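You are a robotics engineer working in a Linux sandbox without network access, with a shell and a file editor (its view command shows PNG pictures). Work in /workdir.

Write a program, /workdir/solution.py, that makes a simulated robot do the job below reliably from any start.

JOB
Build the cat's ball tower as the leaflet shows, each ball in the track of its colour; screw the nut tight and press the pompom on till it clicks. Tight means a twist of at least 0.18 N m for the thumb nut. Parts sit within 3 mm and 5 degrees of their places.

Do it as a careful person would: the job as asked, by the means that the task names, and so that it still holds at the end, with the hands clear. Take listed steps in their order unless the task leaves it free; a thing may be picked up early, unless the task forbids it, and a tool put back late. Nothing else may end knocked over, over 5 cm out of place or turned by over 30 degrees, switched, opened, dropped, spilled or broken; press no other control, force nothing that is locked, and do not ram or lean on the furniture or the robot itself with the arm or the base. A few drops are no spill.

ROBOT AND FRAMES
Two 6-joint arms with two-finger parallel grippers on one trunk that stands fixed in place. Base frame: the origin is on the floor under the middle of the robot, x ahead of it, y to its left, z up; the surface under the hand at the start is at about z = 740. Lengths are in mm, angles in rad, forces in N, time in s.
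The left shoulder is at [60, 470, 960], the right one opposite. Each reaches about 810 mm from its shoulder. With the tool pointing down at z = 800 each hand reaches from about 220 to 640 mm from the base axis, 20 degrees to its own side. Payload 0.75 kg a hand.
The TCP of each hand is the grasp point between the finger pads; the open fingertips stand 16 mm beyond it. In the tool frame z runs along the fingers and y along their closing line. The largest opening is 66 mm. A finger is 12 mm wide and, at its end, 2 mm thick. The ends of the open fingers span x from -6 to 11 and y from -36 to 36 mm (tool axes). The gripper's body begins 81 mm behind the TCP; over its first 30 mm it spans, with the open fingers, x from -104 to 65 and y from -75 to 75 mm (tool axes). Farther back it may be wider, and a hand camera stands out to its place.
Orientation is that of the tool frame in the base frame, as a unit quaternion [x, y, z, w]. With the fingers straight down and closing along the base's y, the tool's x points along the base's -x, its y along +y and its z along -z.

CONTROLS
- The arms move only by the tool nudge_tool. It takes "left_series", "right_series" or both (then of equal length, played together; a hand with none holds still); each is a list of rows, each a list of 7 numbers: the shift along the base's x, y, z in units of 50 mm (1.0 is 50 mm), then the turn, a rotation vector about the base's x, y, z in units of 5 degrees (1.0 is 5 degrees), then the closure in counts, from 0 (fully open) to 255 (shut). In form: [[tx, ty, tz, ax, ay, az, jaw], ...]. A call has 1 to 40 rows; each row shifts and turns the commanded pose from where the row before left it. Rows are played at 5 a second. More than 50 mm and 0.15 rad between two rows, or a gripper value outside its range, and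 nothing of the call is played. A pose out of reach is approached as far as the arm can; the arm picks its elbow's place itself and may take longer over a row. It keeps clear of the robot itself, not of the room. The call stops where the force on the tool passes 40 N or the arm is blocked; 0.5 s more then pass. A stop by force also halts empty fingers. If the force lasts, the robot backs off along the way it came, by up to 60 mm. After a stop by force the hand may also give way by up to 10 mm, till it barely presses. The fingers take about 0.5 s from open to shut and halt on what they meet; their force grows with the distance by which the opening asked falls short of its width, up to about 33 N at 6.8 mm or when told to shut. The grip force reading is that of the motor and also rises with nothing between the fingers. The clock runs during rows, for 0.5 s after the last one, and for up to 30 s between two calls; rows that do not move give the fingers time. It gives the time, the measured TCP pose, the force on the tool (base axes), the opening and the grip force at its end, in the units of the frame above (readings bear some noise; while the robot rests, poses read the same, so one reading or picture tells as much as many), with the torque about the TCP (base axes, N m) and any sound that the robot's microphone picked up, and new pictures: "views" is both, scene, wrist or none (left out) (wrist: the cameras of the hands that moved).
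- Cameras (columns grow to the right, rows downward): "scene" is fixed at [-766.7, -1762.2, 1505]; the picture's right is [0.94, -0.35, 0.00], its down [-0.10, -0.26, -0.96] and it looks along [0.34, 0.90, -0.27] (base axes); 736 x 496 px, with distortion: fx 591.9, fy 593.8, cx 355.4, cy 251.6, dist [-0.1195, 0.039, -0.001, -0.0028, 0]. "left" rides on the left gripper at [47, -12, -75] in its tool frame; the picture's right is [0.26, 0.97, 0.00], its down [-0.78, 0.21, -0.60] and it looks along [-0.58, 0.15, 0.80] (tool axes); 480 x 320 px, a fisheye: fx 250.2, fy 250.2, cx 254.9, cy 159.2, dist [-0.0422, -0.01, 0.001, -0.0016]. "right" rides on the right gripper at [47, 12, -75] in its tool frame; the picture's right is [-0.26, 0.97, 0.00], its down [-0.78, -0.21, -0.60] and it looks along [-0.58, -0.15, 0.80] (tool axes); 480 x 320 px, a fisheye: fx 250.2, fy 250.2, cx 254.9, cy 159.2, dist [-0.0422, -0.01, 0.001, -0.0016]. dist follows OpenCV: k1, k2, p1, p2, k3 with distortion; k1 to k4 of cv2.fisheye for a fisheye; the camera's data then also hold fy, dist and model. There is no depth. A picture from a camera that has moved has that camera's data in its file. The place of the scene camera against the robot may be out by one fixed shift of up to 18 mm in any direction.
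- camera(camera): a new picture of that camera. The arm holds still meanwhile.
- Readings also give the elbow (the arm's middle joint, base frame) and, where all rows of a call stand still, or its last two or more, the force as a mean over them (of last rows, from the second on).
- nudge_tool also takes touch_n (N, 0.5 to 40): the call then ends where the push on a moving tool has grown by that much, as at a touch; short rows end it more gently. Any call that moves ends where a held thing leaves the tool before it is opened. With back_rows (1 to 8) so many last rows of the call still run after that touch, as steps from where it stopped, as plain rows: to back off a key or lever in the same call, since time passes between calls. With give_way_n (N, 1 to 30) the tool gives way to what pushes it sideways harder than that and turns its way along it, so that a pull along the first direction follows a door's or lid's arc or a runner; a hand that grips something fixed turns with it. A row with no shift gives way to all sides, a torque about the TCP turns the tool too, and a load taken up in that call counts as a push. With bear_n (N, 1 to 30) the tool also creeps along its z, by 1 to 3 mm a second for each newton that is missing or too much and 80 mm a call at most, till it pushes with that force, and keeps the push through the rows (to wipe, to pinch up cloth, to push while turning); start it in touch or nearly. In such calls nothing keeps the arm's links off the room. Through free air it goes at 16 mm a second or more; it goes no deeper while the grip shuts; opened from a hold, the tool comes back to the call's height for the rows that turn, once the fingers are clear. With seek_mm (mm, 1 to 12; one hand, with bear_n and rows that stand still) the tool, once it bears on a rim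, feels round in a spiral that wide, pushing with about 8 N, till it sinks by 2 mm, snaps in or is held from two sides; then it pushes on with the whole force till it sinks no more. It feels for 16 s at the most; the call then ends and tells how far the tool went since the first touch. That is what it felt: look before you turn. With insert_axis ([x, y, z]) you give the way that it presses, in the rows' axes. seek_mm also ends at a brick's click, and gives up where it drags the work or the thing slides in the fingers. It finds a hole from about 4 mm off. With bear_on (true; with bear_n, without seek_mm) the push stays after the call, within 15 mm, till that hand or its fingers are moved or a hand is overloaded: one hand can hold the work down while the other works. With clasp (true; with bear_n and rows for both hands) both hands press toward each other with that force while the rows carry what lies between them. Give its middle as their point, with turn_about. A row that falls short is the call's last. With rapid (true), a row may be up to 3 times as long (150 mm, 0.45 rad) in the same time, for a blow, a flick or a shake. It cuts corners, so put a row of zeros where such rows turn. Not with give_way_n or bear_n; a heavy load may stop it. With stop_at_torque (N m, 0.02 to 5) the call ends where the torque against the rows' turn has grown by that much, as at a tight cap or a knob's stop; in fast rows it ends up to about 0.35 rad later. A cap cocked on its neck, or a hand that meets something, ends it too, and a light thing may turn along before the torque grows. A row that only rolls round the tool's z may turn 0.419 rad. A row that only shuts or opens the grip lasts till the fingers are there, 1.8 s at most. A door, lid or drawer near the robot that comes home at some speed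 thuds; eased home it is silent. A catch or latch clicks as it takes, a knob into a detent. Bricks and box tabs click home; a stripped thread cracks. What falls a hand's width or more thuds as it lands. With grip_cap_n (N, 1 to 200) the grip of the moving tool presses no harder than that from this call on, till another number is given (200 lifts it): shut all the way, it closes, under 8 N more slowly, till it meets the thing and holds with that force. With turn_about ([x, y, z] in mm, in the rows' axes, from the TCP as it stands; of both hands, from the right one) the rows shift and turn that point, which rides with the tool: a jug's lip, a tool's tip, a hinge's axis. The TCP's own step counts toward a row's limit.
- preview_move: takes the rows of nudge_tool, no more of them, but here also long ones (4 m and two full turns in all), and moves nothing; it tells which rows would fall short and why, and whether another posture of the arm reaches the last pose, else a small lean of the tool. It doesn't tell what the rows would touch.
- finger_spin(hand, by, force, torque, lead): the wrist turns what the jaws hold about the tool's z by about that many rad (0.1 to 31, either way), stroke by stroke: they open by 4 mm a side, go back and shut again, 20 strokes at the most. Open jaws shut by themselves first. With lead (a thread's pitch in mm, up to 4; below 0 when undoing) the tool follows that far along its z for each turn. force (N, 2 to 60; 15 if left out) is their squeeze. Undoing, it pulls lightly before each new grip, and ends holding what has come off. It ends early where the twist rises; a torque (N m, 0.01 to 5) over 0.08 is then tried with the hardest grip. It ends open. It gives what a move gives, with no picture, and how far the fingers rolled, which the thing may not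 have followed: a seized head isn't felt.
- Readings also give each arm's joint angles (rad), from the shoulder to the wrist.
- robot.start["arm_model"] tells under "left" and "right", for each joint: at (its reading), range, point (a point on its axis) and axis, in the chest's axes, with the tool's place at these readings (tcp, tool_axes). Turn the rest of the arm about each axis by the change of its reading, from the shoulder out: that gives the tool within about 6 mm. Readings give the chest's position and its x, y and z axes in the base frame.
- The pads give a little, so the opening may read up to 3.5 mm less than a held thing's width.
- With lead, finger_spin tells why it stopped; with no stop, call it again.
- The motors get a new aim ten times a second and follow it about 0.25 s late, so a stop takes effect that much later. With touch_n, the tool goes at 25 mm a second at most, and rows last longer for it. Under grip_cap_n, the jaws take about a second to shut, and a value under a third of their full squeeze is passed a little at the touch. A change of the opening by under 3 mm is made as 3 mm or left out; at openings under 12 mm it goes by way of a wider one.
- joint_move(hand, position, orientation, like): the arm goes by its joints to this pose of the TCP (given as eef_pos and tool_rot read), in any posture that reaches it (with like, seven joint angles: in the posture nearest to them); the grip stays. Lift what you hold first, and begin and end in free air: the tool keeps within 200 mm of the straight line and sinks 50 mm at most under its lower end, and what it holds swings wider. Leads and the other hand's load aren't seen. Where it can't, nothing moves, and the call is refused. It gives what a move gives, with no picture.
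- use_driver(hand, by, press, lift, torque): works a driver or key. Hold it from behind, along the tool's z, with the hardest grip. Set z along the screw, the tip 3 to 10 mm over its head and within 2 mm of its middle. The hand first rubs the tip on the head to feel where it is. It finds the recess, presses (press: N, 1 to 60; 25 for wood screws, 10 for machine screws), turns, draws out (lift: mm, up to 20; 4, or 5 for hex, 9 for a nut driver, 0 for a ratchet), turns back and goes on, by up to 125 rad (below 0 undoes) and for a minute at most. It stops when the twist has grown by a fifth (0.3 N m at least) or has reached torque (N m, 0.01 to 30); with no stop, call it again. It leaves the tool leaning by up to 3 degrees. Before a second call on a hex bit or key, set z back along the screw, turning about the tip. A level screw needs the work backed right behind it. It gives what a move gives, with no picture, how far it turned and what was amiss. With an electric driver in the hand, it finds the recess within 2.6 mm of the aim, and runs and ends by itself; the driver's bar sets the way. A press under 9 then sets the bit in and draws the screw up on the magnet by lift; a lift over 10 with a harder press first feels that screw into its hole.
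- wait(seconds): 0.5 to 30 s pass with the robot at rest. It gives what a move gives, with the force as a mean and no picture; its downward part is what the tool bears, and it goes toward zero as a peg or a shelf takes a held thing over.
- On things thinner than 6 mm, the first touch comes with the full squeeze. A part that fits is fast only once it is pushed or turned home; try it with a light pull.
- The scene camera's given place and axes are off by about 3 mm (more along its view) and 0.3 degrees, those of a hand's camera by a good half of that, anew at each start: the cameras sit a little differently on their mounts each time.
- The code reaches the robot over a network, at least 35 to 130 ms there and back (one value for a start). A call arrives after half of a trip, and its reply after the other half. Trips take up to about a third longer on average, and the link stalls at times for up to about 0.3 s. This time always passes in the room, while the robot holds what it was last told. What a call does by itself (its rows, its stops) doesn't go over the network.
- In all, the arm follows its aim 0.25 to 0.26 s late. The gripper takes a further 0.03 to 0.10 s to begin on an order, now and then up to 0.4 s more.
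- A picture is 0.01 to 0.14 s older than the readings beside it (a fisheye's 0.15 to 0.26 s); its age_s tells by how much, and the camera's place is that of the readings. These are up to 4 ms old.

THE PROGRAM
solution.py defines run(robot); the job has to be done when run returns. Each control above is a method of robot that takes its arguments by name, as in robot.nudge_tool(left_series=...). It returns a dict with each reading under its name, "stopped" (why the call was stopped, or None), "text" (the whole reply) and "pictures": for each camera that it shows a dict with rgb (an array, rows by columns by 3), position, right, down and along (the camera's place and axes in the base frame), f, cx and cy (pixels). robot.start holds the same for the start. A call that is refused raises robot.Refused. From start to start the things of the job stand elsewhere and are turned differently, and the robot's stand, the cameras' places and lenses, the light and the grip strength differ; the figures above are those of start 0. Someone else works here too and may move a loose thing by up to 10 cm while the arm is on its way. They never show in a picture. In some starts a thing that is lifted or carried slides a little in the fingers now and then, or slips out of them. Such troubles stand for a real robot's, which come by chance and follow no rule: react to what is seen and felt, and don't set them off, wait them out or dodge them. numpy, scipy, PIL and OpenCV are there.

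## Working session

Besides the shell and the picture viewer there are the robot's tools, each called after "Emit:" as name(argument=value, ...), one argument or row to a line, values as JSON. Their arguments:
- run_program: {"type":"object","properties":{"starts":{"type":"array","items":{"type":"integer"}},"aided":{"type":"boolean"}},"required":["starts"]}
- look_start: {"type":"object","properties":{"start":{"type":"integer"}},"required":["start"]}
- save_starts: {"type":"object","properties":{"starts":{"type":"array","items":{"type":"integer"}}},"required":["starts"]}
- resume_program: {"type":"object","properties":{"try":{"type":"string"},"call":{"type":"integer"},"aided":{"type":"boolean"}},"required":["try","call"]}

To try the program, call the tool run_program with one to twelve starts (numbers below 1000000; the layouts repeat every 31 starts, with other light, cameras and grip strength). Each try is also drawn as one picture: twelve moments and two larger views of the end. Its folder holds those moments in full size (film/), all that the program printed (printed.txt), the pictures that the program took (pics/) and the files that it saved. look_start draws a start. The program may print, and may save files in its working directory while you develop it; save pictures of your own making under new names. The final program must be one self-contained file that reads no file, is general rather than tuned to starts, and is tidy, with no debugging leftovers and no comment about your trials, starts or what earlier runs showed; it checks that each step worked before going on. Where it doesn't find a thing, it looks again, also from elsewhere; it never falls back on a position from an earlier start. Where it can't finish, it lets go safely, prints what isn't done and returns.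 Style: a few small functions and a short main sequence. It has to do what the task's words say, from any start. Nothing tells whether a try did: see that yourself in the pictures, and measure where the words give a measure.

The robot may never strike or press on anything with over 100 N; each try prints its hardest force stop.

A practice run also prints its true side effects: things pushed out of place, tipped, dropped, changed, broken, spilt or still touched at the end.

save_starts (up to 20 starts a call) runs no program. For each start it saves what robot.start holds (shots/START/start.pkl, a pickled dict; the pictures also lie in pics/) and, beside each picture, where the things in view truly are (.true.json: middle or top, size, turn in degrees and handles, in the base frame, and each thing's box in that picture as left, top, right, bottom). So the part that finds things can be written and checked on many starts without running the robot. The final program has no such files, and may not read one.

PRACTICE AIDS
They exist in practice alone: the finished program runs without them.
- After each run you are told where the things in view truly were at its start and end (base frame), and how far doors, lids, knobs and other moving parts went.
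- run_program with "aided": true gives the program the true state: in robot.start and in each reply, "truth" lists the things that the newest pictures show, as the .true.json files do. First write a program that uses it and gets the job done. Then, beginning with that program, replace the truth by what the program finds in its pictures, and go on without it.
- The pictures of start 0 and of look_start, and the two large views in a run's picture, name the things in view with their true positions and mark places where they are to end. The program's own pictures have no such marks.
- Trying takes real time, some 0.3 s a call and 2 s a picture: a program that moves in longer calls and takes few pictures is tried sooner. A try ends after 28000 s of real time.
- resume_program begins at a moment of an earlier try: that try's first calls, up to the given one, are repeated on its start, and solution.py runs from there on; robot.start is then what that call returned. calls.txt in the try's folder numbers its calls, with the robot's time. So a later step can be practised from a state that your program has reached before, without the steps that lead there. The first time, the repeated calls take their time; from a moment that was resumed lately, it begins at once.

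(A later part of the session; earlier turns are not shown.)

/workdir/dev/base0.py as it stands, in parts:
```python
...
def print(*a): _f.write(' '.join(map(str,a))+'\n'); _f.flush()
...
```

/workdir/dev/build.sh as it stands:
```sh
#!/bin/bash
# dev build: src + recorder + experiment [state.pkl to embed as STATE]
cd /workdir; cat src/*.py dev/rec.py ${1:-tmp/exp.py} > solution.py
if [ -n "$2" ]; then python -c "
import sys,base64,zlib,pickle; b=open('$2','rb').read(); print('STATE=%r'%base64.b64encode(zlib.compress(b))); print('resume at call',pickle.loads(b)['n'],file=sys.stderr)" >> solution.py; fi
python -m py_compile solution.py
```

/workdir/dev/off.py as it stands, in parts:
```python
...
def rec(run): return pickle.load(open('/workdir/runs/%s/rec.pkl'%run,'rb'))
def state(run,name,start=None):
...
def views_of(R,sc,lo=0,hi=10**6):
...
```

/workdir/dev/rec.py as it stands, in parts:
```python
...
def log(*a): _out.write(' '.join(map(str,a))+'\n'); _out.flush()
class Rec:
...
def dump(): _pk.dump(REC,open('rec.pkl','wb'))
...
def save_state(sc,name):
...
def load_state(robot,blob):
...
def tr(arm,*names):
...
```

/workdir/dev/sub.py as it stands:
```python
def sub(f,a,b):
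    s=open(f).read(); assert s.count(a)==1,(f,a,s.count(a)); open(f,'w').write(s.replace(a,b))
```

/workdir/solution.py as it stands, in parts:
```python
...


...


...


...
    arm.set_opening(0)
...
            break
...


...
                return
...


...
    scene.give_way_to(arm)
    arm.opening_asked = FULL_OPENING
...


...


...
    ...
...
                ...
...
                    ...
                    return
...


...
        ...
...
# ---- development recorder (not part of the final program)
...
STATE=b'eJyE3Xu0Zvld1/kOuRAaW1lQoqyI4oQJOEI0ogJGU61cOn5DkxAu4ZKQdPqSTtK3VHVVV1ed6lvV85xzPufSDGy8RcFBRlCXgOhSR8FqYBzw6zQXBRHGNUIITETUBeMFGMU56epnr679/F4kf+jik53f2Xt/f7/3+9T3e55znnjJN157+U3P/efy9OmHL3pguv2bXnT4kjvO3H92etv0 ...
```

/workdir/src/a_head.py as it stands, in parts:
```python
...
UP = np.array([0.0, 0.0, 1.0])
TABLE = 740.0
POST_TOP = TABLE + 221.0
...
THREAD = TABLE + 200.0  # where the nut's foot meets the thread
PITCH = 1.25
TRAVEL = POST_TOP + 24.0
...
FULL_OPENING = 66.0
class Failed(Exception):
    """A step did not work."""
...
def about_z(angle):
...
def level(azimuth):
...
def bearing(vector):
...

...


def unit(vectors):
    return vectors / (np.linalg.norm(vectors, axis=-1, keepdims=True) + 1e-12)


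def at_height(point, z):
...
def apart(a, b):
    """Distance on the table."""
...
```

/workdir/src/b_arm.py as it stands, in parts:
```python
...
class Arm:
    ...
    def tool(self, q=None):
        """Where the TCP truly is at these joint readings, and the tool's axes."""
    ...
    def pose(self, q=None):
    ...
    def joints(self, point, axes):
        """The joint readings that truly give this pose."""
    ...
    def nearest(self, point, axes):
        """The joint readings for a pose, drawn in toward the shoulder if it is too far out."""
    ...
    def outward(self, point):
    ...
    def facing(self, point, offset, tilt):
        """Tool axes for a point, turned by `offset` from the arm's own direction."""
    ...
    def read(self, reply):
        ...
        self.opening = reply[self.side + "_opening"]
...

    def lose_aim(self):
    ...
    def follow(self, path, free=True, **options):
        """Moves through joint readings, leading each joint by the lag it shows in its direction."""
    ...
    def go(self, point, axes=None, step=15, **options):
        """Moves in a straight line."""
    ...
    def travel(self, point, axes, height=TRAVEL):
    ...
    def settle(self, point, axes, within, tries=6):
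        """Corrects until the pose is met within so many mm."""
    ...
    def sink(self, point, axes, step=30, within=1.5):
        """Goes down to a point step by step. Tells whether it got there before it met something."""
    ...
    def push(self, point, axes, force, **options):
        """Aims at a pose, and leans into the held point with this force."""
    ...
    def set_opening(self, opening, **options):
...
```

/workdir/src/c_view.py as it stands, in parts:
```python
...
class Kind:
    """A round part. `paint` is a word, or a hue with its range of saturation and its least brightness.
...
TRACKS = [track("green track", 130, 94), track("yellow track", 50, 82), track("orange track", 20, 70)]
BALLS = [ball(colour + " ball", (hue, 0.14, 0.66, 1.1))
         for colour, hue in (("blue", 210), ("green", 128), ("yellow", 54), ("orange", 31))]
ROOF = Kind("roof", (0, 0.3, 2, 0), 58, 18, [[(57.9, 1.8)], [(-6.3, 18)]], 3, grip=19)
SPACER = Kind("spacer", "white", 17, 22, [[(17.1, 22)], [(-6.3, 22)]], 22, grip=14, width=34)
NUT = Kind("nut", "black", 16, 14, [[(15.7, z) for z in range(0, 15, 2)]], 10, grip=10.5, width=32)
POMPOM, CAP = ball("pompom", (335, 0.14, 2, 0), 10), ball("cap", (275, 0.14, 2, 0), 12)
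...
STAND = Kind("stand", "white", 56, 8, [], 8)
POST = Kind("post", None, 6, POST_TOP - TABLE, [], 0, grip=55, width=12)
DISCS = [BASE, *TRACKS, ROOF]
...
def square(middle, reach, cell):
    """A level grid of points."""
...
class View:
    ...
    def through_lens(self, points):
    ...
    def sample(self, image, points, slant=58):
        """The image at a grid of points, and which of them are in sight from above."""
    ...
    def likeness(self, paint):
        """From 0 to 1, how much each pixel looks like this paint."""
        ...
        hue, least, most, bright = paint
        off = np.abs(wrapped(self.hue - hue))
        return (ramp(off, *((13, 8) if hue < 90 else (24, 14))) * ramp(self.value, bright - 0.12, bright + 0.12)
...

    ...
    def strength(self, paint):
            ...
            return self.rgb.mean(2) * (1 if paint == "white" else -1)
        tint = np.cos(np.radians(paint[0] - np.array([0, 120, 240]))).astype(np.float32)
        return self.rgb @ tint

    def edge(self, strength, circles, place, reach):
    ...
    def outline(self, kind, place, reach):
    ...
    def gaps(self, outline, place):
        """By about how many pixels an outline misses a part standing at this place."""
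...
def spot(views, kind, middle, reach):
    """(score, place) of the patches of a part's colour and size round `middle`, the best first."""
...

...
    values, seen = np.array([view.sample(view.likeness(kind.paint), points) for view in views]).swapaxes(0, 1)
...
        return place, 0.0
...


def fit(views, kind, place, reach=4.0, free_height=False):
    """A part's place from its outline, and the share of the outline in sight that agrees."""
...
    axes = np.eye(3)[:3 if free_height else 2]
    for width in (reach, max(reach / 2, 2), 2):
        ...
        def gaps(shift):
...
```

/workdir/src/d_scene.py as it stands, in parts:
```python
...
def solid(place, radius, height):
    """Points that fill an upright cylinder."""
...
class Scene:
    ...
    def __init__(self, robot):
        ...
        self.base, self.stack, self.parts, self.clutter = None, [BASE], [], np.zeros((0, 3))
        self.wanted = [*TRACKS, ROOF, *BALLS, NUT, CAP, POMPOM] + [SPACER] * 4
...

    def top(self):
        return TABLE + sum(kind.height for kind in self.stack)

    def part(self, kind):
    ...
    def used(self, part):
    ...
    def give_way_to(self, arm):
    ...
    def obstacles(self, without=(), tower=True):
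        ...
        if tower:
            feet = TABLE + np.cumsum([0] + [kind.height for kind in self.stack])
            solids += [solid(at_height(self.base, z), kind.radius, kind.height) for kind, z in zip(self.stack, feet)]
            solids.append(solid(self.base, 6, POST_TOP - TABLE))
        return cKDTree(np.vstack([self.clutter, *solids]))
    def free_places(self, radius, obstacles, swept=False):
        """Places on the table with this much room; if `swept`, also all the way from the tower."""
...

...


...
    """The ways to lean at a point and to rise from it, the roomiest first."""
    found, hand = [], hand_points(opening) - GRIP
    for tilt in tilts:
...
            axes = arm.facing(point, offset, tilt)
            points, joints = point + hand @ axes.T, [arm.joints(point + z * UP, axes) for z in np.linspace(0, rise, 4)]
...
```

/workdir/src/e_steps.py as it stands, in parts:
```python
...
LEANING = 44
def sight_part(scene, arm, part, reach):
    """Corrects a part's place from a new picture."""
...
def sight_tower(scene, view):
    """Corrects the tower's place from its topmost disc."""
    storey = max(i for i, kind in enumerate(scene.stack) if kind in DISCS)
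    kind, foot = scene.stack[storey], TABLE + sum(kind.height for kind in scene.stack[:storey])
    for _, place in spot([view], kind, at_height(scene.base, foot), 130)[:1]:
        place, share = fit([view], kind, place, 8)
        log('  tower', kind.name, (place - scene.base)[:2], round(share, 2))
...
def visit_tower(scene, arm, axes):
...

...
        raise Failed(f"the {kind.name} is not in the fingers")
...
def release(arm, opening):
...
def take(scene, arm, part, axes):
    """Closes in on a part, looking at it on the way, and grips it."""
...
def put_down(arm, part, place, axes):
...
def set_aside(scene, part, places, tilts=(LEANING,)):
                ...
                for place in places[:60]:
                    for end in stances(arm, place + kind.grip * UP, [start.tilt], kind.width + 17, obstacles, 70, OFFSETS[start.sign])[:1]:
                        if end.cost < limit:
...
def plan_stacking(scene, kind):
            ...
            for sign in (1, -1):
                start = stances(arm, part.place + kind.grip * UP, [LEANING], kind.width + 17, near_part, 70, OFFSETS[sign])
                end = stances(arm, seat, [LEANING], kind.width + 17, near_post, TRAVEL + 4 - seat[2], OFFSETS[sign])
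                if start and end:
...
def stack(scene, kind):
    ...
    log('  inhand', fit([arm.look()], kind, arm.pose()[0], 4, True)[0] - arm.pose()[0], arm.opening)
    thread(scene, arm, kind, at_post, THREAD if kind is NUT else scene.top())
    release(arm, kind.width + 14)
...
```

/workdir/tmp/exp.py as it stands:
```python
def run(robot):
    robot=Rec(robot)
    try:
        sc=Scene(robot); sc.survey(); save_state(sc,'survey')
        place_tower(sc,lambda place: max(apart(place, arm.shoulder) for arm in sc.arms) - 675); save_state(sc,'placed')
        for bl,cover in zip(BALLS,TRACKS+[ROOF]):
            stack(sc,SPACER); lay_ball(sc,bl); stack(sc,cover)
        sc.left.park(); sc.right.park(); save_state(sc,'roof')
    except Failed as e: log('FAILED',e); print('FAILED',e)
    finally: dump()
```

View /workdir/tmp/m.png

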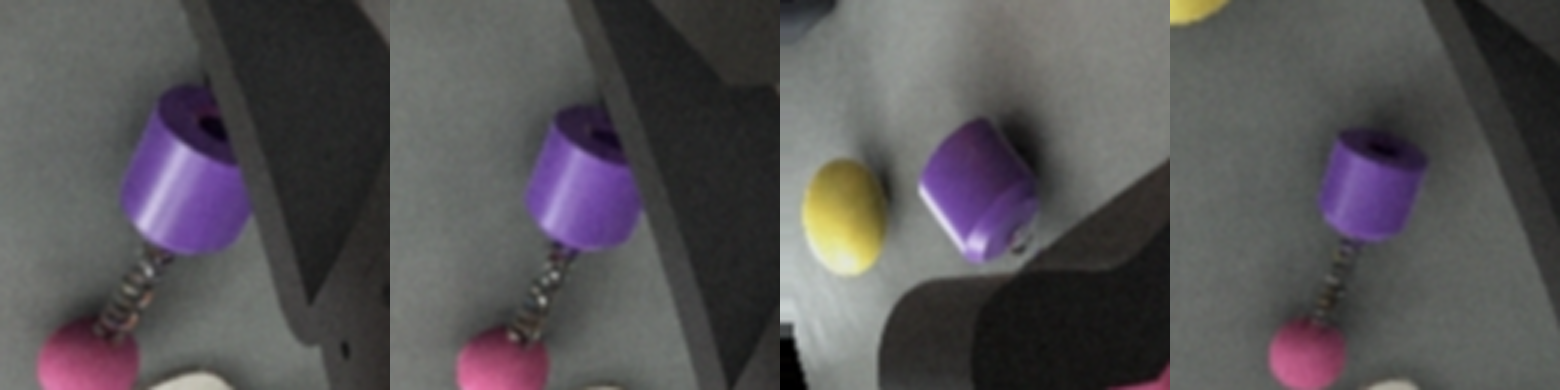

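```bash
cd /workdir
python - <<'E'
import sys; sys.path.insert(0,'dev')
from sub import sub
f='src/c_view.py'
sub(f,'''def fit(views, kind, place, reach=4.0, free_height=False):
    """A part's place from its outline, and the share of the outline in sight that agrees."""
''','''def silhouette(views, kind, place):
    """The middle of a part that lies on its side, and the share of it that shows."""
    points = square(place + kind.face * UP, 2.2 * kind.radius, 0.5)
    values, seen = np.array([view.sample(view.likeness(kind.paint), points) for view in views]).swapaxes(0, 1)
    patch = points[(values * seen).sum(0) > 0.5 * np.maximum(seen.sum(0), 1), :2].astype(np.float32)
    if len(patch) < 200:
        return place, 0.0
    area, x, y = map(cv2.moments(cv2.convexHull(patch)).get, ("m00", "m10", "m01"))
    return np.array([x / area, y / area, place[2]]), min(area / (2 * kind.radius) ** 2, 1)


def fit(views, kind, place, reach=4.0, free_height=False):
    """A part's place from its outline, and the share of the outline in sight that agrees."""
    if kind is CAP:
        return silhouette(views, kind, place)
''')
f='src/d_scene.py'
sub(f,'''def stances(arm, point, tilts, opening, obstacles, rise, signs=(1, -1)):
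    """The ways to lean at a point and to rise from it, the roomiest first."""
''','''# The wrist's roll ends near the arm's own direction, so a hand stays on one side of it.
OFFSETS = {1: np.arange(13, 180, 6), -1: -np.arange(13, 180, 6), 0: np.r_[13:348:6, -13]}


def stances(arm, point, tilts, opening, obstacles, rise, offsets=OFFSETS[0]):
    """The ways to lean at a point and to rise from it, the roomiest first."""
''')
sub(f,'''        for offset in np.outer(signs, range(13, 180 if tilt < 25 else 110, 6)).ravel():
''','''        for offset in wrapped(np.array(offsets)):
''')
sub('src/a_head.py','''def unit(vectors):''','''def wrapped(degrees):
    return (degrees + 180) % 360 - 180


def unit(vectors):''')
sub('src/c_view.py','''np.abs((self.hue - hue + 180) % 360 - 180)''','''np.abs(wrapped(self.hue - hue))''')
f='src/e_steps.py'
sub(f,"70, [start.sign])","70, OFFSETS[start.sign])")
sub(f,"near_part, 70, [sign])","near_part, 70, OFFSETS[sign])")
sub(f,"seat[2], [sign])","seat[2], OFFSETS[sign])")
sub('src/d_scene.py','''        self.wanted = [*TRACKS, ROOF, *BALLS, NUT, CAP, POMPOM] + [SPACER] * 4
''','''        self.wanted = [*TRACKS, ROOF, *BALLS, NUT, CAP, POMPOM] + [SPACER] * 4
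        self.nut_turned = 0.0
''')
E
cat > src/f_finish.py <<'E'


# ---------------------------------------------------------------- the nut

TIGHT = 0.3  # N m, as read: well over what is asked, and less than turns the tower


def beside(arm, point, offset, tilt):
    """Tool axes with the camera underneath, which leaves the wrist free to roll either way."""
    return arm.facing(point, offset + 180, -tilt)


def swing(arm, point, tilt, start, end, **options):
    """Swings the leaning hand round the upright line through a point."""
    offsets = np.linspace(start, end, int(abs(end - start) / 5) + 2)[1:]
    if not arm.follow([arm.nearest(point, beside(arm, point, offset, tilt)) for offset in offsets], **options):
        raise Failed("the hand was stopped at the nut")


def feel_nut(scene, arm):
    """Corrects the tower's place across the fingers that hold the nut."""
    check_grip(arm, NUT, 1.8)
    point, axes = arm.pose()
    across = unit(axes[:, 1] * [1, 1, 0])
    scene.base = scene.base + across * (across @ (point - scene.base))


def nut_grip(scene):
    foot = max(THREAD - PITCH * scene.nut_turned / 360, scene.top() - NUT.height)
    return at_height(scene.base, foot + NUT.grip)


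def stroke(scene, arm, sweep, tilt, steps):
    """Grips the nut, turns it clockwise and lets go. Returns the twist it took."""
    arm.settle(nut_grip(scene), beside(arm, scene.base, sweep, tilt), 1.0)
    arm.set_opening(0)
    feel_nut(scene, arm)
    offsets = np.linspace(sweep, -sweep, steps + 1)
    for start, end in zip(offsets, offsets[1:]):
        swing(arm, nut_grip(scene), tilt, start, end, free=False, rest=0)
        scene.nut_turned += start - end
        twist = min(arm.torque[2], -arm.torque @ arm.tool()[1][:, 2] / np.cos(np.radians(tilt)))
        log('  turn', round(scene.nut_turned), round(end), (arm.pose()[0] - nut_grip(scene)).round(1), arm.force, arm.torque[2], round(twist, 2), arm.opening)
        feel_nut(scene, arm)
        if twist > TIGHT:
            break
    arm.set_opening(NUT.width + 14)
    swing(arm, nut_grip(scene), tilt, end, sweep)
    log('  truth', scene.base[:2], tr(arm, 'nut', 'base'))
    return twist


def screw_nut(scene):
    """Runs the nut down in wide strokes, and tightens it in short ones with the hand more upright."""
    arm = min(scene.arms, key=lambda arm: apart(arm.shoulder, scene.base))
    visit_tower(scene, arm, arm.facing(scene.base, 25, LEANING))
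    for sweep, steps, turns in ((50, 1, 5), (26, 4, 9)):
        tilt = next((tilt for tilt in range(14, 52, 2)
                     if arm.joints(nut_grip(scene), beside(arm, scene.base, sweep, tilt))[2] > 0.85), 52)
        axes = beside(arm, scene.base, sweep, tilt)
        log('screw', arm.side, sweep, tilt, apart(arm.shoulder, scene.base))
        arm.opening_asked = NUT.width + 18
        arm.travel(nut_grip(scene) + 20 * UP, axes, POST_TOP + 14)
        arm.sink(nut_grip(scene), axes, step=12)
        while scene.nut_turned < 360 * turns:
            if stroke(scene, arm, sweep, tilt, steps) > TIGHT and steps > 1:
                arm.go(at_height(scene.base, TRAVEL))
                return
    raise Failed("the nut does not get tight")


# ---------------------------------------------------------------- the teaser

def sight_teaser(scene):
    """Looks at the teaser from close by. Returns its cap, its pompom and all else that is in the way."""
    arm, ends = scene.right, [scene.part(CAP), scene.part(POMPOM)]
    above, obstacles = (ends[0].place + ends[1].place) / 2 + 100 * UP, scene.obstacles(ends)
    options = stances(arm, above, [36, LEANING, 20, 54], FULL_OPENING, obstacles, 0)
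    scene.give_way_to(arm)
    arm.opening_asked = FULL_OPENING
    arm.travel(above, options[0].axes if options else arm.facing(above, 20, 54))
    for part in ends:
        sight_part(scene, arm, part, 20)
    log('  teaser', ends[0].place, ends[1].place, apart(ends[0].place, ends[1].place), bearing(ends[1].place - ends[0].place), tr(arm, 'teaser'))
    return *ends, obstacles


def cap_stances(arm, place, heading, obstacles):
    """The ways to lean over a lying teaser and grip its cap, when it points along `heading`."""
    offset = heading + 180 - arm.outward(place)
    return stances(arm, place + CAP.grip * UP, [LEANING, 36, 28], CAP.width + 17, obstacles, 60, [offset])


def turn_teaser(scene, cap, pompom, obstacles):
    """Lays the teaser, by its pompom, where and how its cap can be gripped."""
    arm, heading = scene.right, bearing(pompom.place - cap.place)
    skews = np.add.outer([0, 180], np.arange(-45, 46, 5)).ravel()
    starts = stances(arm, pompom.place + POMPOM.grip * UP, [LEANING, 30, 15], POMPOM.width + 17, obstacles, 30,
                     heading - arm.outward(pompom.place) + skews)
    starts.sort(key=lambda start: start.cost + (start.axes[:, 1] @ level(heading)) ** 2)
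    places = scene.free_places(75, obstacles)
    places = places[np.argsort([apart(place, pompom.place) / 4 + abs(apart(place, arm.shoulder) - 430) for place in places])]
    for start in starts[:8]:
        for place in places[:80:4]:
            for offset in (30, -30, 50, -50):
                turn = arm.outward(place) + 180 + offset - heading
                axes, cap_place = about_z(np.radians(turn)) @ start.axes, place - TEASER * level(heading + turn)
                ends = stances(arm, place + POMPOM.grip * UP, [start.tilt], POMPOM.width + 17, obstacles, 70,
                               [bearing(axes[:, 0]) - arm.outward(place)])
                grips = cap_stances(arm, cap_place, heading + turn, obstacles)
                if ends and grips and ends[0].cost + grips[0].cost < 1.5:
                    log('turn teaser', start.cost, start.tilt, start.axes[:, 1] @ level(heading), place, offset, ends[0].cost, grips[0].cost)
                    take(scene, arm, pompom, start.axes)
                    put_down(arm, pompom, place, axes)
                    cap.place = cap_place
                    return
    raise Failed("the teaser cannot be laid within reach")


def take_teaser(scene):
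    """Grips the teaser's cap. Returns the tilt at which the hand then holds it upright."""
    arm = scene.right
    for _ in range(3):
        cap, pompom, obstacles = sight_teaser(scene)
        options = cap_stances(arm, cap.place, bearing(pompom.place - cap.place), obstacles)
        log('  options', [(round(o.cost, 2), o.tilt) for o in options])
        if options and options[0].cost < 2:
            take(scene, arm, cap, options[0].axes)
            axes = arm.tool()[1]
            along = axes.T @ unit(pompom.place + POMPOM.grip * UP - cap.place - CAP.grip * UP)
            arm.held = (arm.held + axes.T @ (CAP.grip * UP) - CAP_LENGTH / 2 * along) * [1, 0, 1]
            return np.degrees(np.arctan2(-along[0], -along[2]))
        turn_teaser(scene, cap, pompom, obstacles)
    raise Failed("the teaser's cap cannot be gripped")
E
python - <<'E'
import sys; sys.path.insert(0,'/workdir/dev')
from sub import sub
sub('/workdir/src/e_steps.py','''def check_grip(arm, kind):
    if abs(arm.opening + 1.5 - kind.width) > 3.5:''','''def check_grip(arm, kind, within=3.5):
    if abs(arm.opening + 1.5 - kind.width) > within:''')
sub('/workdir/src/b_arm.py','''        self.force = np.array(reply[self.side + "_contact_force"])
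''','''        self.force, self.torque = np.array(reply[self.side + "_contact_force"]), np.array(reply[self.side + "_torque"])
''')
sub('/workdir/src/c_view.py','''STAND = Kind(''','''CAP_LENGTH, TEASER = 22.0, 56.0  # the teaser's length is that from the cap's middle to the pompom's
STAND = Kind(''')
E
cat > tmp/e2.py <<'E'
def run(robot):
    robot=Rec(robot)
    try:
        sc=load_state(robot,STATE); arm=sc.right; sc.nut_turned=0.0
        screw_nut(sc); save_state(sc,'tight')
        visit_tower(sc,arm,arm.facing(sc.base,25,LEANING))
        tilt=take_teaser(sc); print(tilt,arm.held,tr(arm,'teaser'))
        tip=at_height(sc.base,POST_TOP); axes=beside(arm,tip,0,tilt)
        arm.travel(tip+14*UP,axes,POST_TOP+40); arm.settle(tip+5*UP,axes,0.8); print(arm.q,arm.pose()[0],tr(arm,'teaser','base'))
        sc.tilt=tilt; save_state(sc,'teaser')
    except Failed as e: log('FAILED',e); print('FAILED',e)
    finally: dump()
E
dev/build.sh tmp/e2.py runs/017_start8/state_screw.pkl
```

```text
resume at call 414
```

Emit:
resume_program(
  try="017_start8",
  call=414,
  aided=true,
)

```text
start 8: the program ran to its end; ended at 964 s after 2 calls; force stops 0; side effects: none; picture: runs/023_start8/film.png
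truly, at the start (base frame, mm): tower base middle [488.0, -82.0, 850.0], turned -90.0 degrees; blue ball middle [352.0, -493.0, 756.0], turned -163.0 degrees; tower spacer middle [358.0, 237.0, 751.0], turned -173.0 degrees; green track middle [500.0, 212.0, 750.0], turned -90.0 degrees; green ball middle [519.0, -232.0, 756.0], turned -120.0 degrees; tower spacer middle [299.0, 232.0, 751.0], turned -69.0 degrees; yellow track middle [525.0, -357.0, 750.0], turned -90.0 degrees; yellow ball middle [548.0, -486.0, 756.0], turned 124.0 degrees; tower spacer middle [323.0, -49.0, 751.0], turned -72.0 degrees; orange track middle [372.0, -258.0, 750.0], turned -90.0 degrees; orange ball middle [365.0, -433.0, 760.0], turned -66.0 degrees; tower spacer middle [362.0, 318.0, 751.0], turned 82.0 degrees; tower roof middle [335.0, 86.0, 749.0], turned -90.0 degrees; thumb nut middle [765.0, -369.0, 747.0], turned 42.0 degrees; pompom teaser middle [455.0, -463.0, 752.0], turned 127.0 degrees; ball stand middle [357.0, -404.0, 744.0], turned -90.0 degrees
truly, at the end (base frame, mm): tower base middle [468.0, -68.0, 850.0], turned -98.0 degrees; blue ball middle [407.0, -128.0, 766.0], turned -54.0 degrees; green track middle [468.0, -68.0, 799.0], turned -131.0 degrees; green ball middle [416.0, -121.0, 808.0], turned -107.0 degrees; yellow track middle [468.0, -68.0, 841.0], turned 1.0 degrees; yellow ball middle [425.0, -111.0, 850.0], turned 176.0 degrees; orange track middle [468.0, -68.0, 883.0], turned -85.0 degrees; orange ball middle [432.0, -102.0, 892.0], turned -27.0 degrees; tower roof middle [468.0, -68.0, 924.0], turned -89.0 degrees; thumb nut middle [468.0, -68.0, 947.0], turned 85.0 degrees; pompom teaser middle [455.0, -463.0, 752.0], turned 127.0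 degrees; ball tower leaflet middle [709.0, -61.0, 873.0], turned -90.0 degrees; kitchen scale middle [720.0, 500.0, 909.0], turned 90.0 degrees; ball stand middle [357.0, -404.0, 744.0], turned -91.0 degrees
FAILED the tower is not where it was
```

```bash
cd /workdir; cat $(ls -d runs/*|tail -1)/out.txt | grep -v sink | cut -c1-200 | sed 's/tower base/B/;s/thumb nut/N/'
```

```text
  tower roof [0.13 0.16] 0.46
FAILED the tower is not where it was
```

```bash
cd /workdir; python - <<'E'
import sys; sys.path.insert(0,'dev')
from off import *
sc=state('017_start8','screw'); v=views_of(rec('023_start8'),sc)[0]
im=cv2.resize(v.raw[...,::-1],None,fx=3,fy=3,interpolation=cv2.INTER_CUBIC)
p=at_height(sc.base,915)
o=v.outline(ROOF,p,2); print(len(o[0]),o[2],v.gaps(o,p).round(1))
for x in v.through_lens(o[0]): cv2.circle(im,tuple(((x+.5)*3).astype(int).tolist()),2,(255,255,0),-1)
cv2.imwrite('tmp/m.png',im[::-1,::-1])
E
```

```text
52 [57 36] [ 0.8  0.4  0.6  0.6  0.4  0.4  0.4  0.2  0.4  0.4  0.4  0.2  0.2  0.2  0.4  0.2 -0.  -0.  -0.  -0.  -0.   0.2 -0.2 -0.2 -0.2 -0.2 -0.  -0.5 -0.   0.4  0.9  0.9  2.   2.4  2.9  3.4  3.7  3.9  4.
  4.  -0.5 -0.5 -0.5 -0.3 -0.   0.5  0.2 -0.5 -0.5  2.7 -0.3 -0.3]
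```

View /workdir/tmp/m.png

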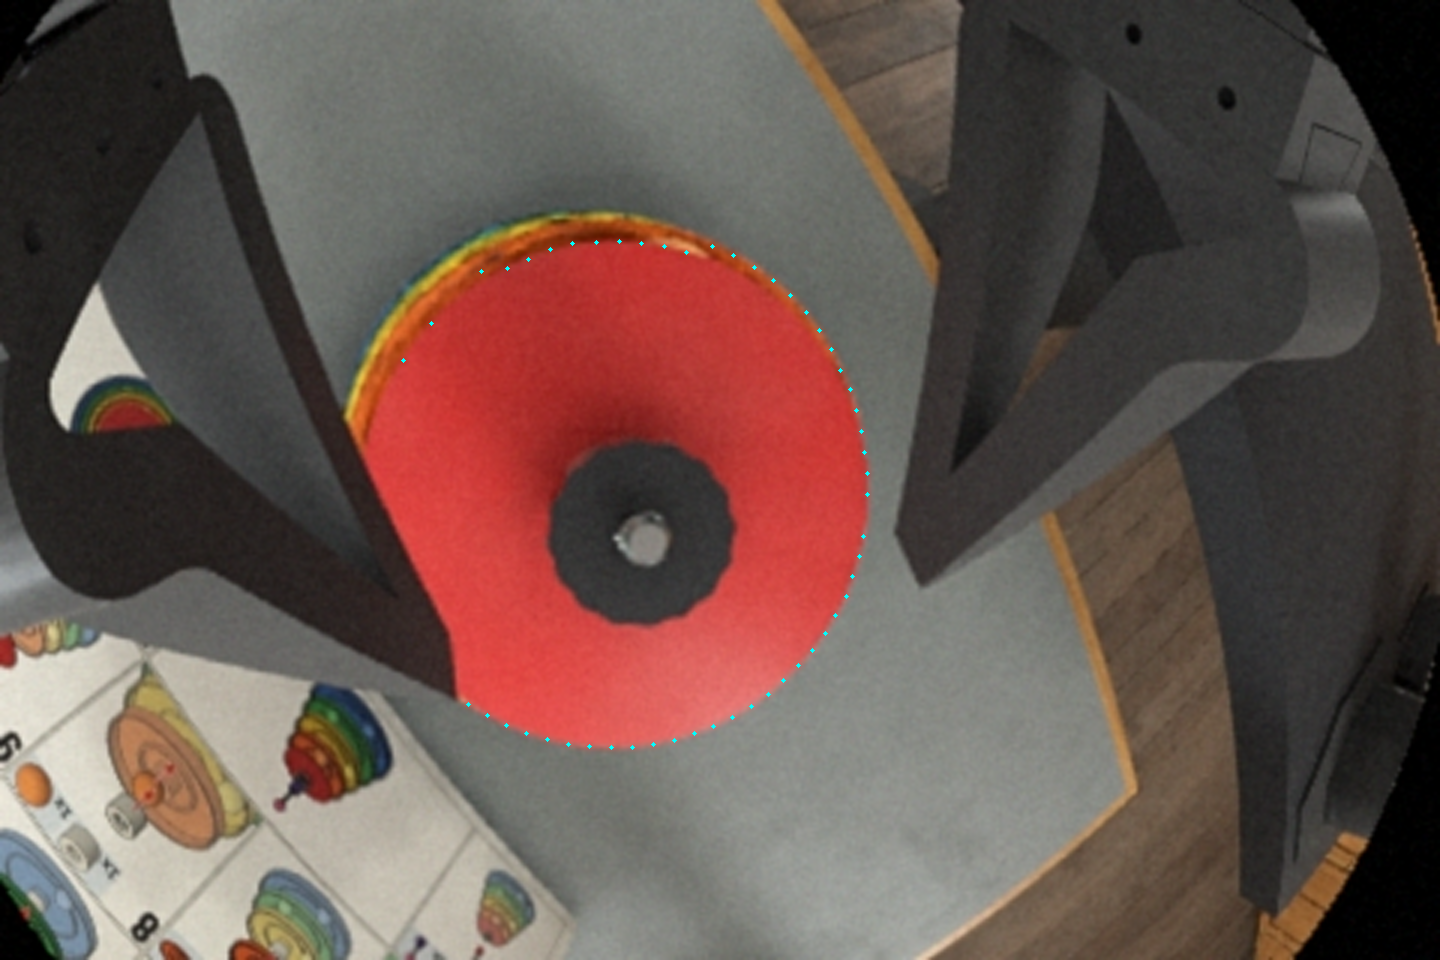

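```bash
cd /workdir; python - <<'E'
import sys; sys.path.insert(0,'dev')
from sub import sub
f='src/c_view.py'
sub(f,'''        tint = np.cos(np.radians(paint[0] - np.array([0, 120, 240]))).astype(np.float32)
        return self.rgb @ tint
''','''        hue = 315 if paint is ROOF.paint else paint[0]  # tells the red roof from the orange track under it
        return self.rgb @ np.cos(np.radians(hue - np.array([0, 120, 240]))).astype(np.float32)
''')
f='src/e_steps.py'
sub(f,'''    """Corrects the tower's place from its topmost disc."""
    storey = max(i for i, kind in enumerate(scene.stack) if kind in DISCS)
    kind, foot = scene.stack[storey], TABLE + sum(kind.height for kind in scene.stack[:storey])
    for _, place in spot([view], kind, at_height(scene.base, foot), 130)[:1]:
''','''    """Corrects the tower's place from its topmost part other than a spacer."""
    storey = max(i for i, kind in enumerate(scene.stack) if kind is not SPACER)
    kind = scene.stack[storey]
    for _, place in spot([view], kind, at_height(scene.base, scene.foot(storey)), 130)[:3]:
''')
f='src/d_scene.py'
sub(f,'''    def top(self):
        return TABLE + sum(kind.height for kind in self.stack)
''','''    def foot(self, storey):
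        """The height at which a part of the tower stands, or the next one will."""
        z = TABLE + sum(kind.height for kind in self.stack[:storey])
        return max(z, THREAD - PITCH * self.nut_turned / 360) if ROOF in self.stack[:storey] else z

    def top(self):
        return self.foot(len(self.stack))
''')
sub(f,'''            feet = TABLE + np.cumsum([0] + [kind.height for kind in self.stack])
            solids += [solid(at_height(self.base, z), kind.radius, kind.height) for kind, z in zip(self.stack, feet)]
''','''            solids += [solid(at_height(self.base, self.foot(storey)), kind.radius, kind.height)
                       for storey, kind in enumerate(self.stack)]
''')
sub('src/e_steps.py',"THREAD if kind is NUT else scene.top())","scene.top())")
sub('src/f_finish.py','''    foot = max(THREAD - PITCH * scene.nut_turned / 360, scene.top() - NUT.height)
    return at_height(scene.base, foot + NUT.grip)''','''    return at_height(scene.base, scene.foot(scene.stack.index(NUT)) + NUT.grip)''')
E
python - <<'E'
import sys; sys.path.insert(0,'/workdir/dev')
from off import *
sc=state('017_start8','screw'); sc.nut_turned=0; v=views_of(rec('023_start8'),sc)[0]; sight_tower(sc,v)
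sc=state('013_start8','roof'); sc.nut_turned=0; v=views_of(rec('017_start8'),sc)[0]; sight_tower(sc,v)
E
dev/build.sh tmp/e2.py runs/017_start8/state_screw.pkl
```

```text
  tower nut [ 0.78 -0.24] 0.86
  tower roof [-0.5  -1.45] 0.84resume at call 414
```

Emit:
resume_program(
  try="017_start8",
  call=414,
  aided=true,
)

```text
start 8: the program ran to its end; ended at 1414 s after 230 calls; force stops 0; side effects: wj teaser is still touched; picture: runs/024_start8/film.png
truly, at the start (base frame, mm): tower base middle [488.0, -82.0, 850.0], turned -90.0 degrees; blue ball middle [352.0, -493.0, 756.0], turned -163.0 degrees; tower spacer middle [358.0, 237.0, 751.0], turned -173.0 degrees; green track middle [500.0, 212.0, 750.0], turned -90.0 degrees; green ball middle [519.0, -232.0, 756.0], turned -120.0 degrees; tower spacer middle [299.0, 232.0, 751.0], turned -69.0 degrees; yellow track middle [525.0, -357.0, 750.0], turned -90.0 degrees; yellow ball middle [548.0, -486.0, 756.0], turned 124.0 degrees; tower spacer middle [323.0, -49.0, 751.0], turned -72.0 degrees; orange track middle [372.0, -258.0, 750.0], turned -90.0 degrees; orange ball middle [365.0, -433.0, 760.0], turned -66.0 degrees; tower spacer middle [362.0, 318.0, 751.0], turned 82.0 degrees; tower roof middle [335.0, 86.0, 749.0], turned -90.0 degrees; thumb nut middle [765.0, -369.0, 747.0], turned 42.0 degrees; pompom teaser middle [455.0, -463.0, 752.0], turned 127.0 degrees; ball stand middle [357.0, -404.0, 744.0], turned -90.0 degrees
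truly, at the end (base frame, mm): tower base middle [469.0, -79.0, 850.0], turned -103.0 degrees; blue ball middle [401.0, -133.0, 766.0], turned -62.0 degrees; green track middle [468.0, -79.0, 799.0], turned -137.0 degrees; green ball middle [411.0, -127.0, 808.0], turned -115.0 degrees; yellow track middle [469.0, -79.0, 841.0], turned -5.0 degrees; yellow ball middle [420.0, -118.0, 850.0], turned 170.0 degrees; orange track middle [468.0, -79.0, 883.0], turned -91.0 degrees; orange ball middle [429.0, -109.0, 892.0], turned -33.0 degrees; tower roof middle [468.0, -79.0, 924.0], turned -95.0 degrees; thumb nut middle [469.0, -79.0, 940.0], turned 61.0 degrees; pompom teaser middle [461.0, -87.0, 1000.0], turned -137.0 degrees; ball tower leaflet middle [709.0, -61.0, 873.0], turned -90.0 degrees; ball stand middle [357.0, -404.0, 744.0], turned -91.0 degrees; kitchen scale middle [720.0, 500.0, 909.0], turned 90.0 degrees
56.27230478403583 [ 7.75  0.   14.52] [('pompom teaser', [455.0, -463.0, 752.0], 128.0, 91)]
FAILED the right hand met something
```

```bash
cd /workdir; cat $(ls -d runs/*|tail -1)/out.txt | grep -v sink | cut -c1-200 | sed 's/tower base/B/;s/thumb nut/N/;s/\.0\b//g'
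```

```text
  tower nut [ 0.78 -0.24] 0.86
screw right 50 14 568.2726573864832
  turn 100 -50 [-1.   0.7 -0.6] [-1.  -1.6 -2.2] 0.01 -0.01 30
  truth [462.79 -67.73] [('B', [468, -68, 850], -98, 0), ('N', [468, -68, 947], -16, 0)]
  turn 200 -50 [ 0.2  0.1 -1.3] [ 0.4 -2.1  0. ] 0.05 -0.02 30.2
  truth [462.34 -67.63] [('B', [468, -68, 850], -98, 0), ('N', [468, -68, 947], -116, 0)]
  turn 300 -50 [ 0.2  0.3 -0.1] [-3.3 -4.4 -0.8] 0.03 -0.05 30.8
  truth [462.42 -67.36] [('B', [468, -68, 850], -98, 0), ('N', [468, -68, 946], 143, 0)]
  turn 400 -50 [ 0.1 -0.4  0.1] [-2.3 -2.7 -1.6] 0.08 0.04 30
  truth [462.54 -67.72] [('B', [468, -68, 850], -98, 0), ('N', [468, -68, 946], 41, 0)]
  turn 500 -50 [-0.8  0.3  0.5] [-5.4 -5.6 -0.2] -0.01 -0.07 30.2
  truth [462.6  -67.47] [('B', [468, -68, 850], -98, 0), ('N', [468, -68, 946], -56, 0)]
  turn 600 -50 [ 1.2 -4.3 -3. ] [-1.5 -3.3 -1.6] 0.06 -0.04 30.8
  truth [461.58 -71.67] [('B', [469, -72, 850], -100, 0), ('N', [469, -72, 945], -156, 0)]
  turn 700 -50 [-0.5 -0.6  1. ] [-4.  -4.6 -1.5] 0.06 0.02 30
  truth [463.46 -72.12] [('B', [469, -72, 850], -100, 0), ('N', [469, -72, 945], 102, 0)]
  turn 800 -50 [-0.5  0.2 -0.5] [-1.6 -1.8  0.5] 0.04 0.04 30.2
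  truth [463.34 -71.99] [('B', [469, -72, 850], -100, 0), ('N', [469, -72, 944], 5, 0)]
  turn 900 -50 [-0.2 -0.1 -0.4] [ 0.2 -1.6  0.2] 0.08 0.08 30.8
  truth [461.52 -72.3 ] [('B', [467, -72, 850], -99, 0), ('N', [467, -72, 944], -95, 0)]
  turn 1000 -50 [-0.9  0.2 -0.3] [-4.6 -5.5 -0.6] 0.04 -0.08 30.1
  truth [461.55 -72.19] [('B', [467, -72, 850], -99, 0), ('N', [467, -72, 944], 164, 0)]
  turn 1100 -50 [0.6 0.2 0. ] [-2.3 -3.7  0.1] 0.05 0.02 30.1
  truth [461.42 -71.92] [('B', [467, -72, 850], -99, 0), ('N', [467, -72, 943], 67, 0)]
  turn 1200 -50 [ 0.6 -0.4  0.3] [-3.  -3.5  0.6] 0.02 -0.02 30.8
  truth [461.44 -72.22] [('B', [467, -72, 850], -99, 0), ('N', [467, -72, 943], -33, 0)]
  turn 1300 -50 [-0.7 -0.4  0. ] [-3.5 -5.5  0.4] 0.07 -0.03 30.2
  truth [461.63 -72.7 ] [('B', [468, -73, 850], -100, 0), ('N', [468, -73, 943], -136, 0)]
  turn 1400 -50 [ 0.1 -0.1  0.7] [-1.  -2.  -4.5] 0.06 0.06 30.2
  truth [461.99 -72.78] [('B', [468, -73, 850], -100, 0), ('N', [468, -73, 942], 126, 0)]
  turn 1500 -50 [ 1.9 -4.6 -0.7] [-0.2 -2.  -2.3] 0.05 -0.03 30.8
  truth [461.24 -77.12] [('B', [469, -78, 850], -103, 0), ('N', [469, -78, 942], 23, 0)]
  turn 1600 -50 [-0.2 -0.9  0.9] [-5.2 -5.   1.8] 0.04 0.04 30
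  truth [463.14 -77.88] [('B', [469, -78, 850], -103, 0), ('N', [469, -78, 942], -78, 0)]
  turn 1700 -50 [1.2 0.1 0.8] [-2.2 -2.   0.5] 0.05 0.03 30.4
  truth [463.1 -77.7] [('B', [469, -78, 850], -103, 0), ('N', [469, -78, 941], -177, 0)]
  turn 1800 -50 [ 0.2 -0.1 -0. ] [-3.  -4.1 -0.3] 0.01 0.01 30.8
  truth [463.3  -77.79] [('B', [469, -78, 850], -103, 0), ('N', [469, -78, 941], 83, 0)]
screw right 26 14 562.4255087844007
  turn 1813 13 [-0.1 -0.1  0.4] [ 5.7  4.7 -1.5] 0 -0.03 30
  turn 1826 0 [-0.3 -0.3  0.4] [ 4.6  4.4 -3. ] 0.02 0.01 30
  turn 1839 -13 [-0.6  0.1  0.1] [-4.1 -5.   1.8] 0.01 0.01 30
  turn 1852 -26 [-0.5 -0.4  0.3] [-4.9 -4.3  1.7] 0.03 0.02 30
  truth [463.05 -77.62] [('B', [468, -78, 850], -103, 0), ('N', [468, -78, 941], 31, 0)]
  turn 1865 13 [ 0.1  0.7 -0.9] [ 5.5  7.1 -5. ] 0.07 0.06 30.4
  turn 1878 0 [ 0.5  0.2 -0.7] [ 5.4  4.7 -4.7] 0.05 0.01 30.4
  turn 1891 -13 [ 0.6 -0.5 -0.8] [1.3 0.6 0.9] 0.02 0 30.4
  turn 1904 -26 [ 0.5  0.1 -1.2] [-1.5 -1.9  1.8] 0.05 0.05 30.4
  truth [463.19 -78.23] [('B', [469, -79, 850], -103, 0), ('N', [469, -79, 941], -22, 0)]
  turn 1917 13 [ 0.1 -0.4  1.1] [3.2 3.4 1. ] 0.02 -0.01 30.8
  turn 1930 0 [-0.3 -0.2  1.2] [3.6 2.5 1.1] 0.03 -0.02 30.8
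  turn 1943 -13 [-0.1 -0.1  1.1] [-2.9 -4.5  2.8] 0.07 -0.01 30.8
  turn 1956 -26 [-0.3 -0.4  1. ] [-2.7 -2.7  3.2] 0.01 0.01 30.8
  truth [463.15 -78.5 ] [('B', [469, -79, 850], -103, 0), ('N', [469, -79, 940], -74, 0)]
  turn 1969 13 [0.2 0.  0. ] [ 2.7  2.3 -0.2] 0.06 0.04 30.7
  turn 1982 0 [ 0.  -0.1 -0.1] [ 1.5  1.3 -0.1] 0.04 -0 30.7
  turn 1995 -13 [-0.   0.  -0.3] [-2.3 -3.   1. ] 0 -0.08 30.7
  turn 2008 -26 [ 0.1  0.1 -0. ] [-1.7 -1.8 -0.6] 0.03 -0.05 30.7
  truth [462.8 -78.4] [('B', [469, -79, 850], -103, 0), ('N', [469, -79, 940], -126, 0)]
  turn 2021 13 [-0.1 -0.1 -0.3] [-0.5 -0.3 -0.1] 0 -0.02 30
  turn 2034 0 [ 0.1 -0.2 -0.5] [ 0.2  0.3 -1.1] 0.02 0 30
  turn 2047 -13 [-0.3 -0.1 -0.5] [-3.6 -3.3 -0.5] 0 -0.09 30
  turn 2060 -26 [-0.3  0.1 -0.7] [-4.3 -4.  -0.4] 0.09 0.05 30
  truth [462.75 -78.26] [('B', [469, -79, 850], -103, 0), ('N', [469, -79, 940], -178, 0)]
  turn 2073 13 [-0.1 -0.7 -0.8] [0.4 1.1 0.5] 0.06 -0.02 30.2
  turn 2086 0 [-0.7 -0.3 -0.7] [-0.1 -0.6 -0.9] 0.03 0 30.2
  turn 2099 -13 [-0.4 -0.6 -0.8] [-5.4 -6.1 -0.9] 0.03 -0.04 30.2
  turn 2112 -26 [-0.5 -0.2 -0.8] [-6.  -6.3 -0.2] 0.05 -0.04 30.2
  truth [463.15 -78.57] [('B', [469, -79, 850], -103, 0), ('N', [469, -79, 940], 127, 0)]
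  turn 2125 13 [-0.3 -0.1  1.5] [0.7 1.6 1.9] 0.09 0.03 30.7
  turn 2138 0 [-0.  -0.3  1.4] [2.6 2.  1.2] 0.14 0.08 30.8
  turn 2151 -13 [-0.4  0.1  1. ] [-1.5 -2.3  1.8] 0.19 0.15 30.8
  turn 2164 -26 [-0.1 -0.2  1. ] [-4.  -5.4  0.8] 0.29 0.22 30.8
  truth [462.72 -78.39] [('B', [469, -79, 850], -103, 0), ('N', [469, -79, 940], 77, 0)]
  turn 2177 13 [ 0.1 -0.1 -0.1] [2.6 1.7 1. ] 0.3 0.24 30
  turn 2190 0 [ 0.   0.2 -0.1] [ 4.5  3.5 -0.7] 0.46 0.39 30
  truth [462.88 -78.42] [('B', [469, -79, 850], -103, 0), ('N', [469, -79, 940], 61, 0)]
== state tight call 625
  tower nut [-0.3  -0.87] 0.86
  sight cap [-0. -1.  0.] 1
    cand pompom 0.72 0.49 [ 432. -440.  740.]
  sight pompom [0.78 0.4  0.  ] 0.49
  teaser [ 465.82 -485.5   740.  ] [ 432.32 -440.21  740.  ] 56.3390909617424 126.48573089613892 [('pompom teaser', [455, -463, 752], 127, 91)]
  options [(np.float64(0.21), 36), (np.float64(0.29), 28), (np.float64(1.03), 44)]
  sight cap [-0.35  0.92  0.  ] 1
  sight cap [-0.28  0.1   0.  ] 1
  sight cap [-0.14 -0.04  0.  ] 1
  at grip [-0.47 -0.61 -0.43] [-1.5 -1.1  0.8]
  closed 23
FAILED the right hand met something
```

```bash
cd /workdir; python - <<'E'
import sys; sys.path.insert(0,'dev')
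from off import *
R=rec('024_start8'); sc=state('024_start8','tight'); a=sc.right; a.held=np.array([7.75,0,14.52])
print(sc.base)
for i,(n,kw,r) in list(enumerate(R))[-6:]:
    a.read(r); print(i,n,len(kw['right_series']),a.pose()[0],a.q,a.force,a.torque,a.opening,r['stopped'])
    if i>len(R)-3: print(np.array(kw['right_series'])[:3])
E
python dev/mont.py tmp/m.png 1 3 $(ls runs/024_start8/pics/*right.png | tail -6)
```

```text
[462.88 -78.42 740.  ]
225 nudge_tool 3 [ 470.86 -493.75  752.5 ] [ 0.25  0.55  2.11 -1.27  0.59 -0.87] [-1.2  0.4  1.3] [ 0.01 -0.04  0.01] 41.0 None
226 nudge_tool 1 [ 470.99 -493.74  752.5 ] [ 0.25  0.55  2.11 -1.27  0.59 -0.87] [-1.5 -1.1  0.8] [ 0.06 -0.01  0.04] 41.0 None
227 nudge_tool 3 [ 471.06 -493.75  752.4 ] [ 0.25  0.55  2.11 -1.27  0.59 -0.87] [-1.5  0.9  1.4] [-0.01  0.    0.03] 23.0 None
228 nudge_tool 1 [ 471.16 -493.75  752.5 ] [ 0.25  0.55  2.11 -1.27  0.59 -0.87] [-1.4 -0.9  1.1] [-0.01 -0.02  0.01] 23.0 None
229 nudge_tool 34 [454.46 -87.46 962.32] [ 0.78  0.22  1.83 -0.04  0.17  0.01] [-0.5 -0.6  7. ] [ 0.04 -0.01  0.02] 23.0 None
[[ -0.01   0.02   0.77   0.14  -0.15  -0.1  255.  ]
 [ -0.01  -0.01   0.56  -0.02  -0.02   0.   255.  ]
 [  0.04   0.     0.6    0.    -0.11  -0.   255.  ]]
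230 nudge_tool 3 [454.39 -87.16 962.16] [ 0.78  0.22  1.84 -0.02  0.16  0.01] [-2.8 -1.3 14.5] [ 0.16 -0.14 -0.01] 23.0 None
[[ -0.05  -0.05  -0.27  -0.     0.44  -0.19 255.  ]
 [  0.     0.     0.     0.     0.     0.   255.  ]
 [  0.     0.     0.     0.     0.     0.   255.  ]]
```

View /workdir/tmp/m.png

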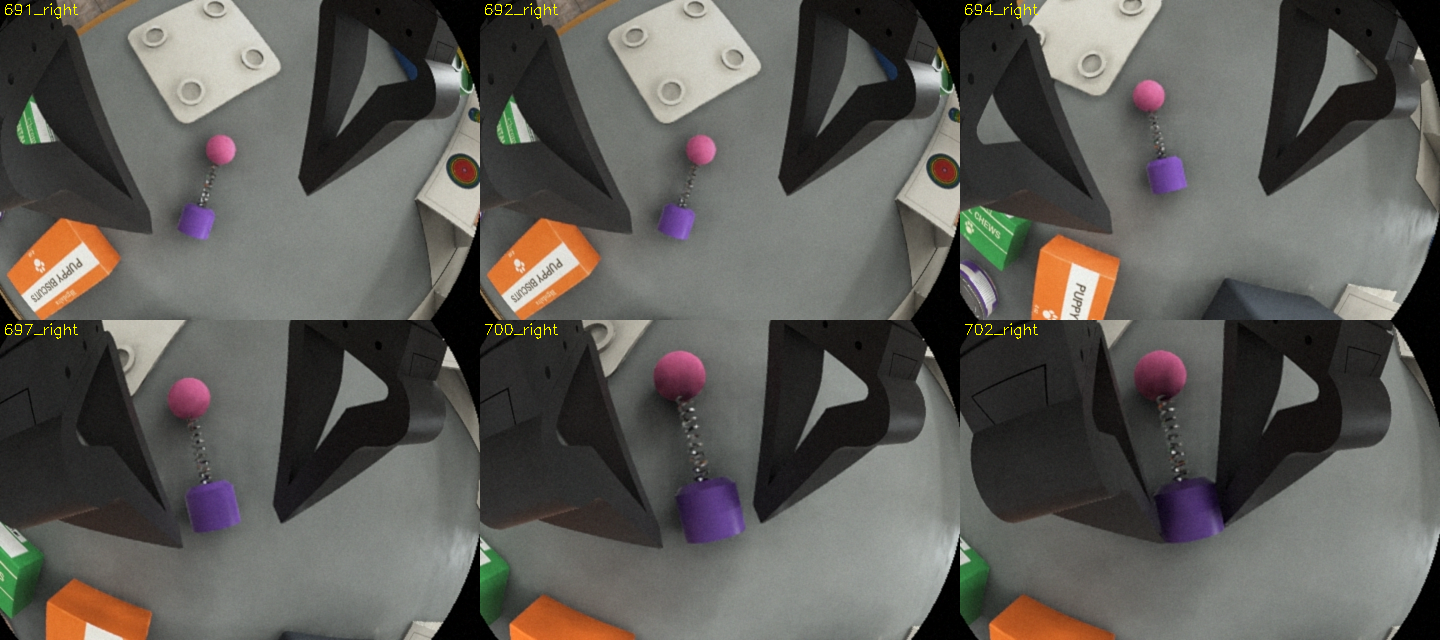

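```bash
cd /workdir; python - <<'E'
import sys; sys.path.insert(0,'dev')
from sub import sub
f='src/f_finish.py'
sub(f,'''    for sweep, steps, turns in ((50, 1, 5), (26, 4, 9)):
        tilt = next((tilt for tilt in range(14, 52, 2)
                     if arm.joints(nut_grip(scene), beside(arm, scene.base, sweep, tilt))[2] > 0.85), 52)
''','''    for choices, steps, turns in ((WIDE_STROKES, 1, 5), (SHORT_STROKES, 4, 9)):
        for sweep, tilt in choices:
            if arm.joints(nut_grip(scene), beside(arm, scene.base, sweep, tilt))[2] > 1.05:
                break
''')
sub(f,'''

def beside(''','''# The hand's sweep to either side and its tilt; the first pair that keeps the elbow well bent is used.
WIDE_STROKES = [(50, 25), (50, 35), (50, 45), (40, 45), (30, 48)]
SHORT_STROKES = [(24, 15), (24, 22), (24, 29), (20, 36)]


def beside(''')
E
cat >> src/f_finish.py <<'E'


def upright_teaser(arm, tip, tilt):
    """Tool axes that hold the teaser upright over the post, with wrist and elbow well bent."""
    def ease(axes):
        q = arm.joints(tip, axes)
        return min(q[4], 0.6) + min(q[2], 1.2)
    return max((beside(arm, tip, offset, tilt) for offset in (0, 15, -15, 25, -25, 35, -35)), key=ease)
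E
cat > tmp/e2.py <<'E'
def run(robot):
    robot=Rec(robot)
    try:
        sc=load_state(robot,STATE); arm=sc.right
        visit_tower(sc,arm,arm.facing(sc.base,25,LEANING))
        tilt=take_teaser(sc)
        tip=at_height(sc.base,POST_TOP); axes=upright_teaser(arm,tip,tilt)
        arm.travel(tip+14*UP,axes,POST_TOP+40); arm.settle(tip+5*UP,axes,0.8); log(tilt,arm.q,arm.pose()[0],tr(arm,'teaser','base'))
        sc.tilt=tilt; save_state(sc,'teaser')
        for dz in (1,-2,-5,-8,-11):
            arm.go(tip+dz*UP,axes); log(dz,arm.pose()[0]-tip,arm.force,tr(arm,'teaser'))
            if arm.force[2]>5: break
        for F in (6,12,18,24,30):
            arm.push(at_height(tip,arm.pose()[0][2]),axes,-F*UP); log(F,arm.pose()[0]-tip,arm.force,arm.opening,tr(arm,'teaser','base'))
        arm.push(arm.pose()[0],axes,0*UP); release(arm,44); arm.go(arm.pose()[0]-70*axes[:,2]); log(tr(arm,'teaser','base'))
    except Failed as e: log('FAILED',e); print('FAILED',e)
    finally: dump()
E
dev/build.sh tmp/e2.py runs/024_start8/state_tight.pkl
```

```text
resume at call 625
```

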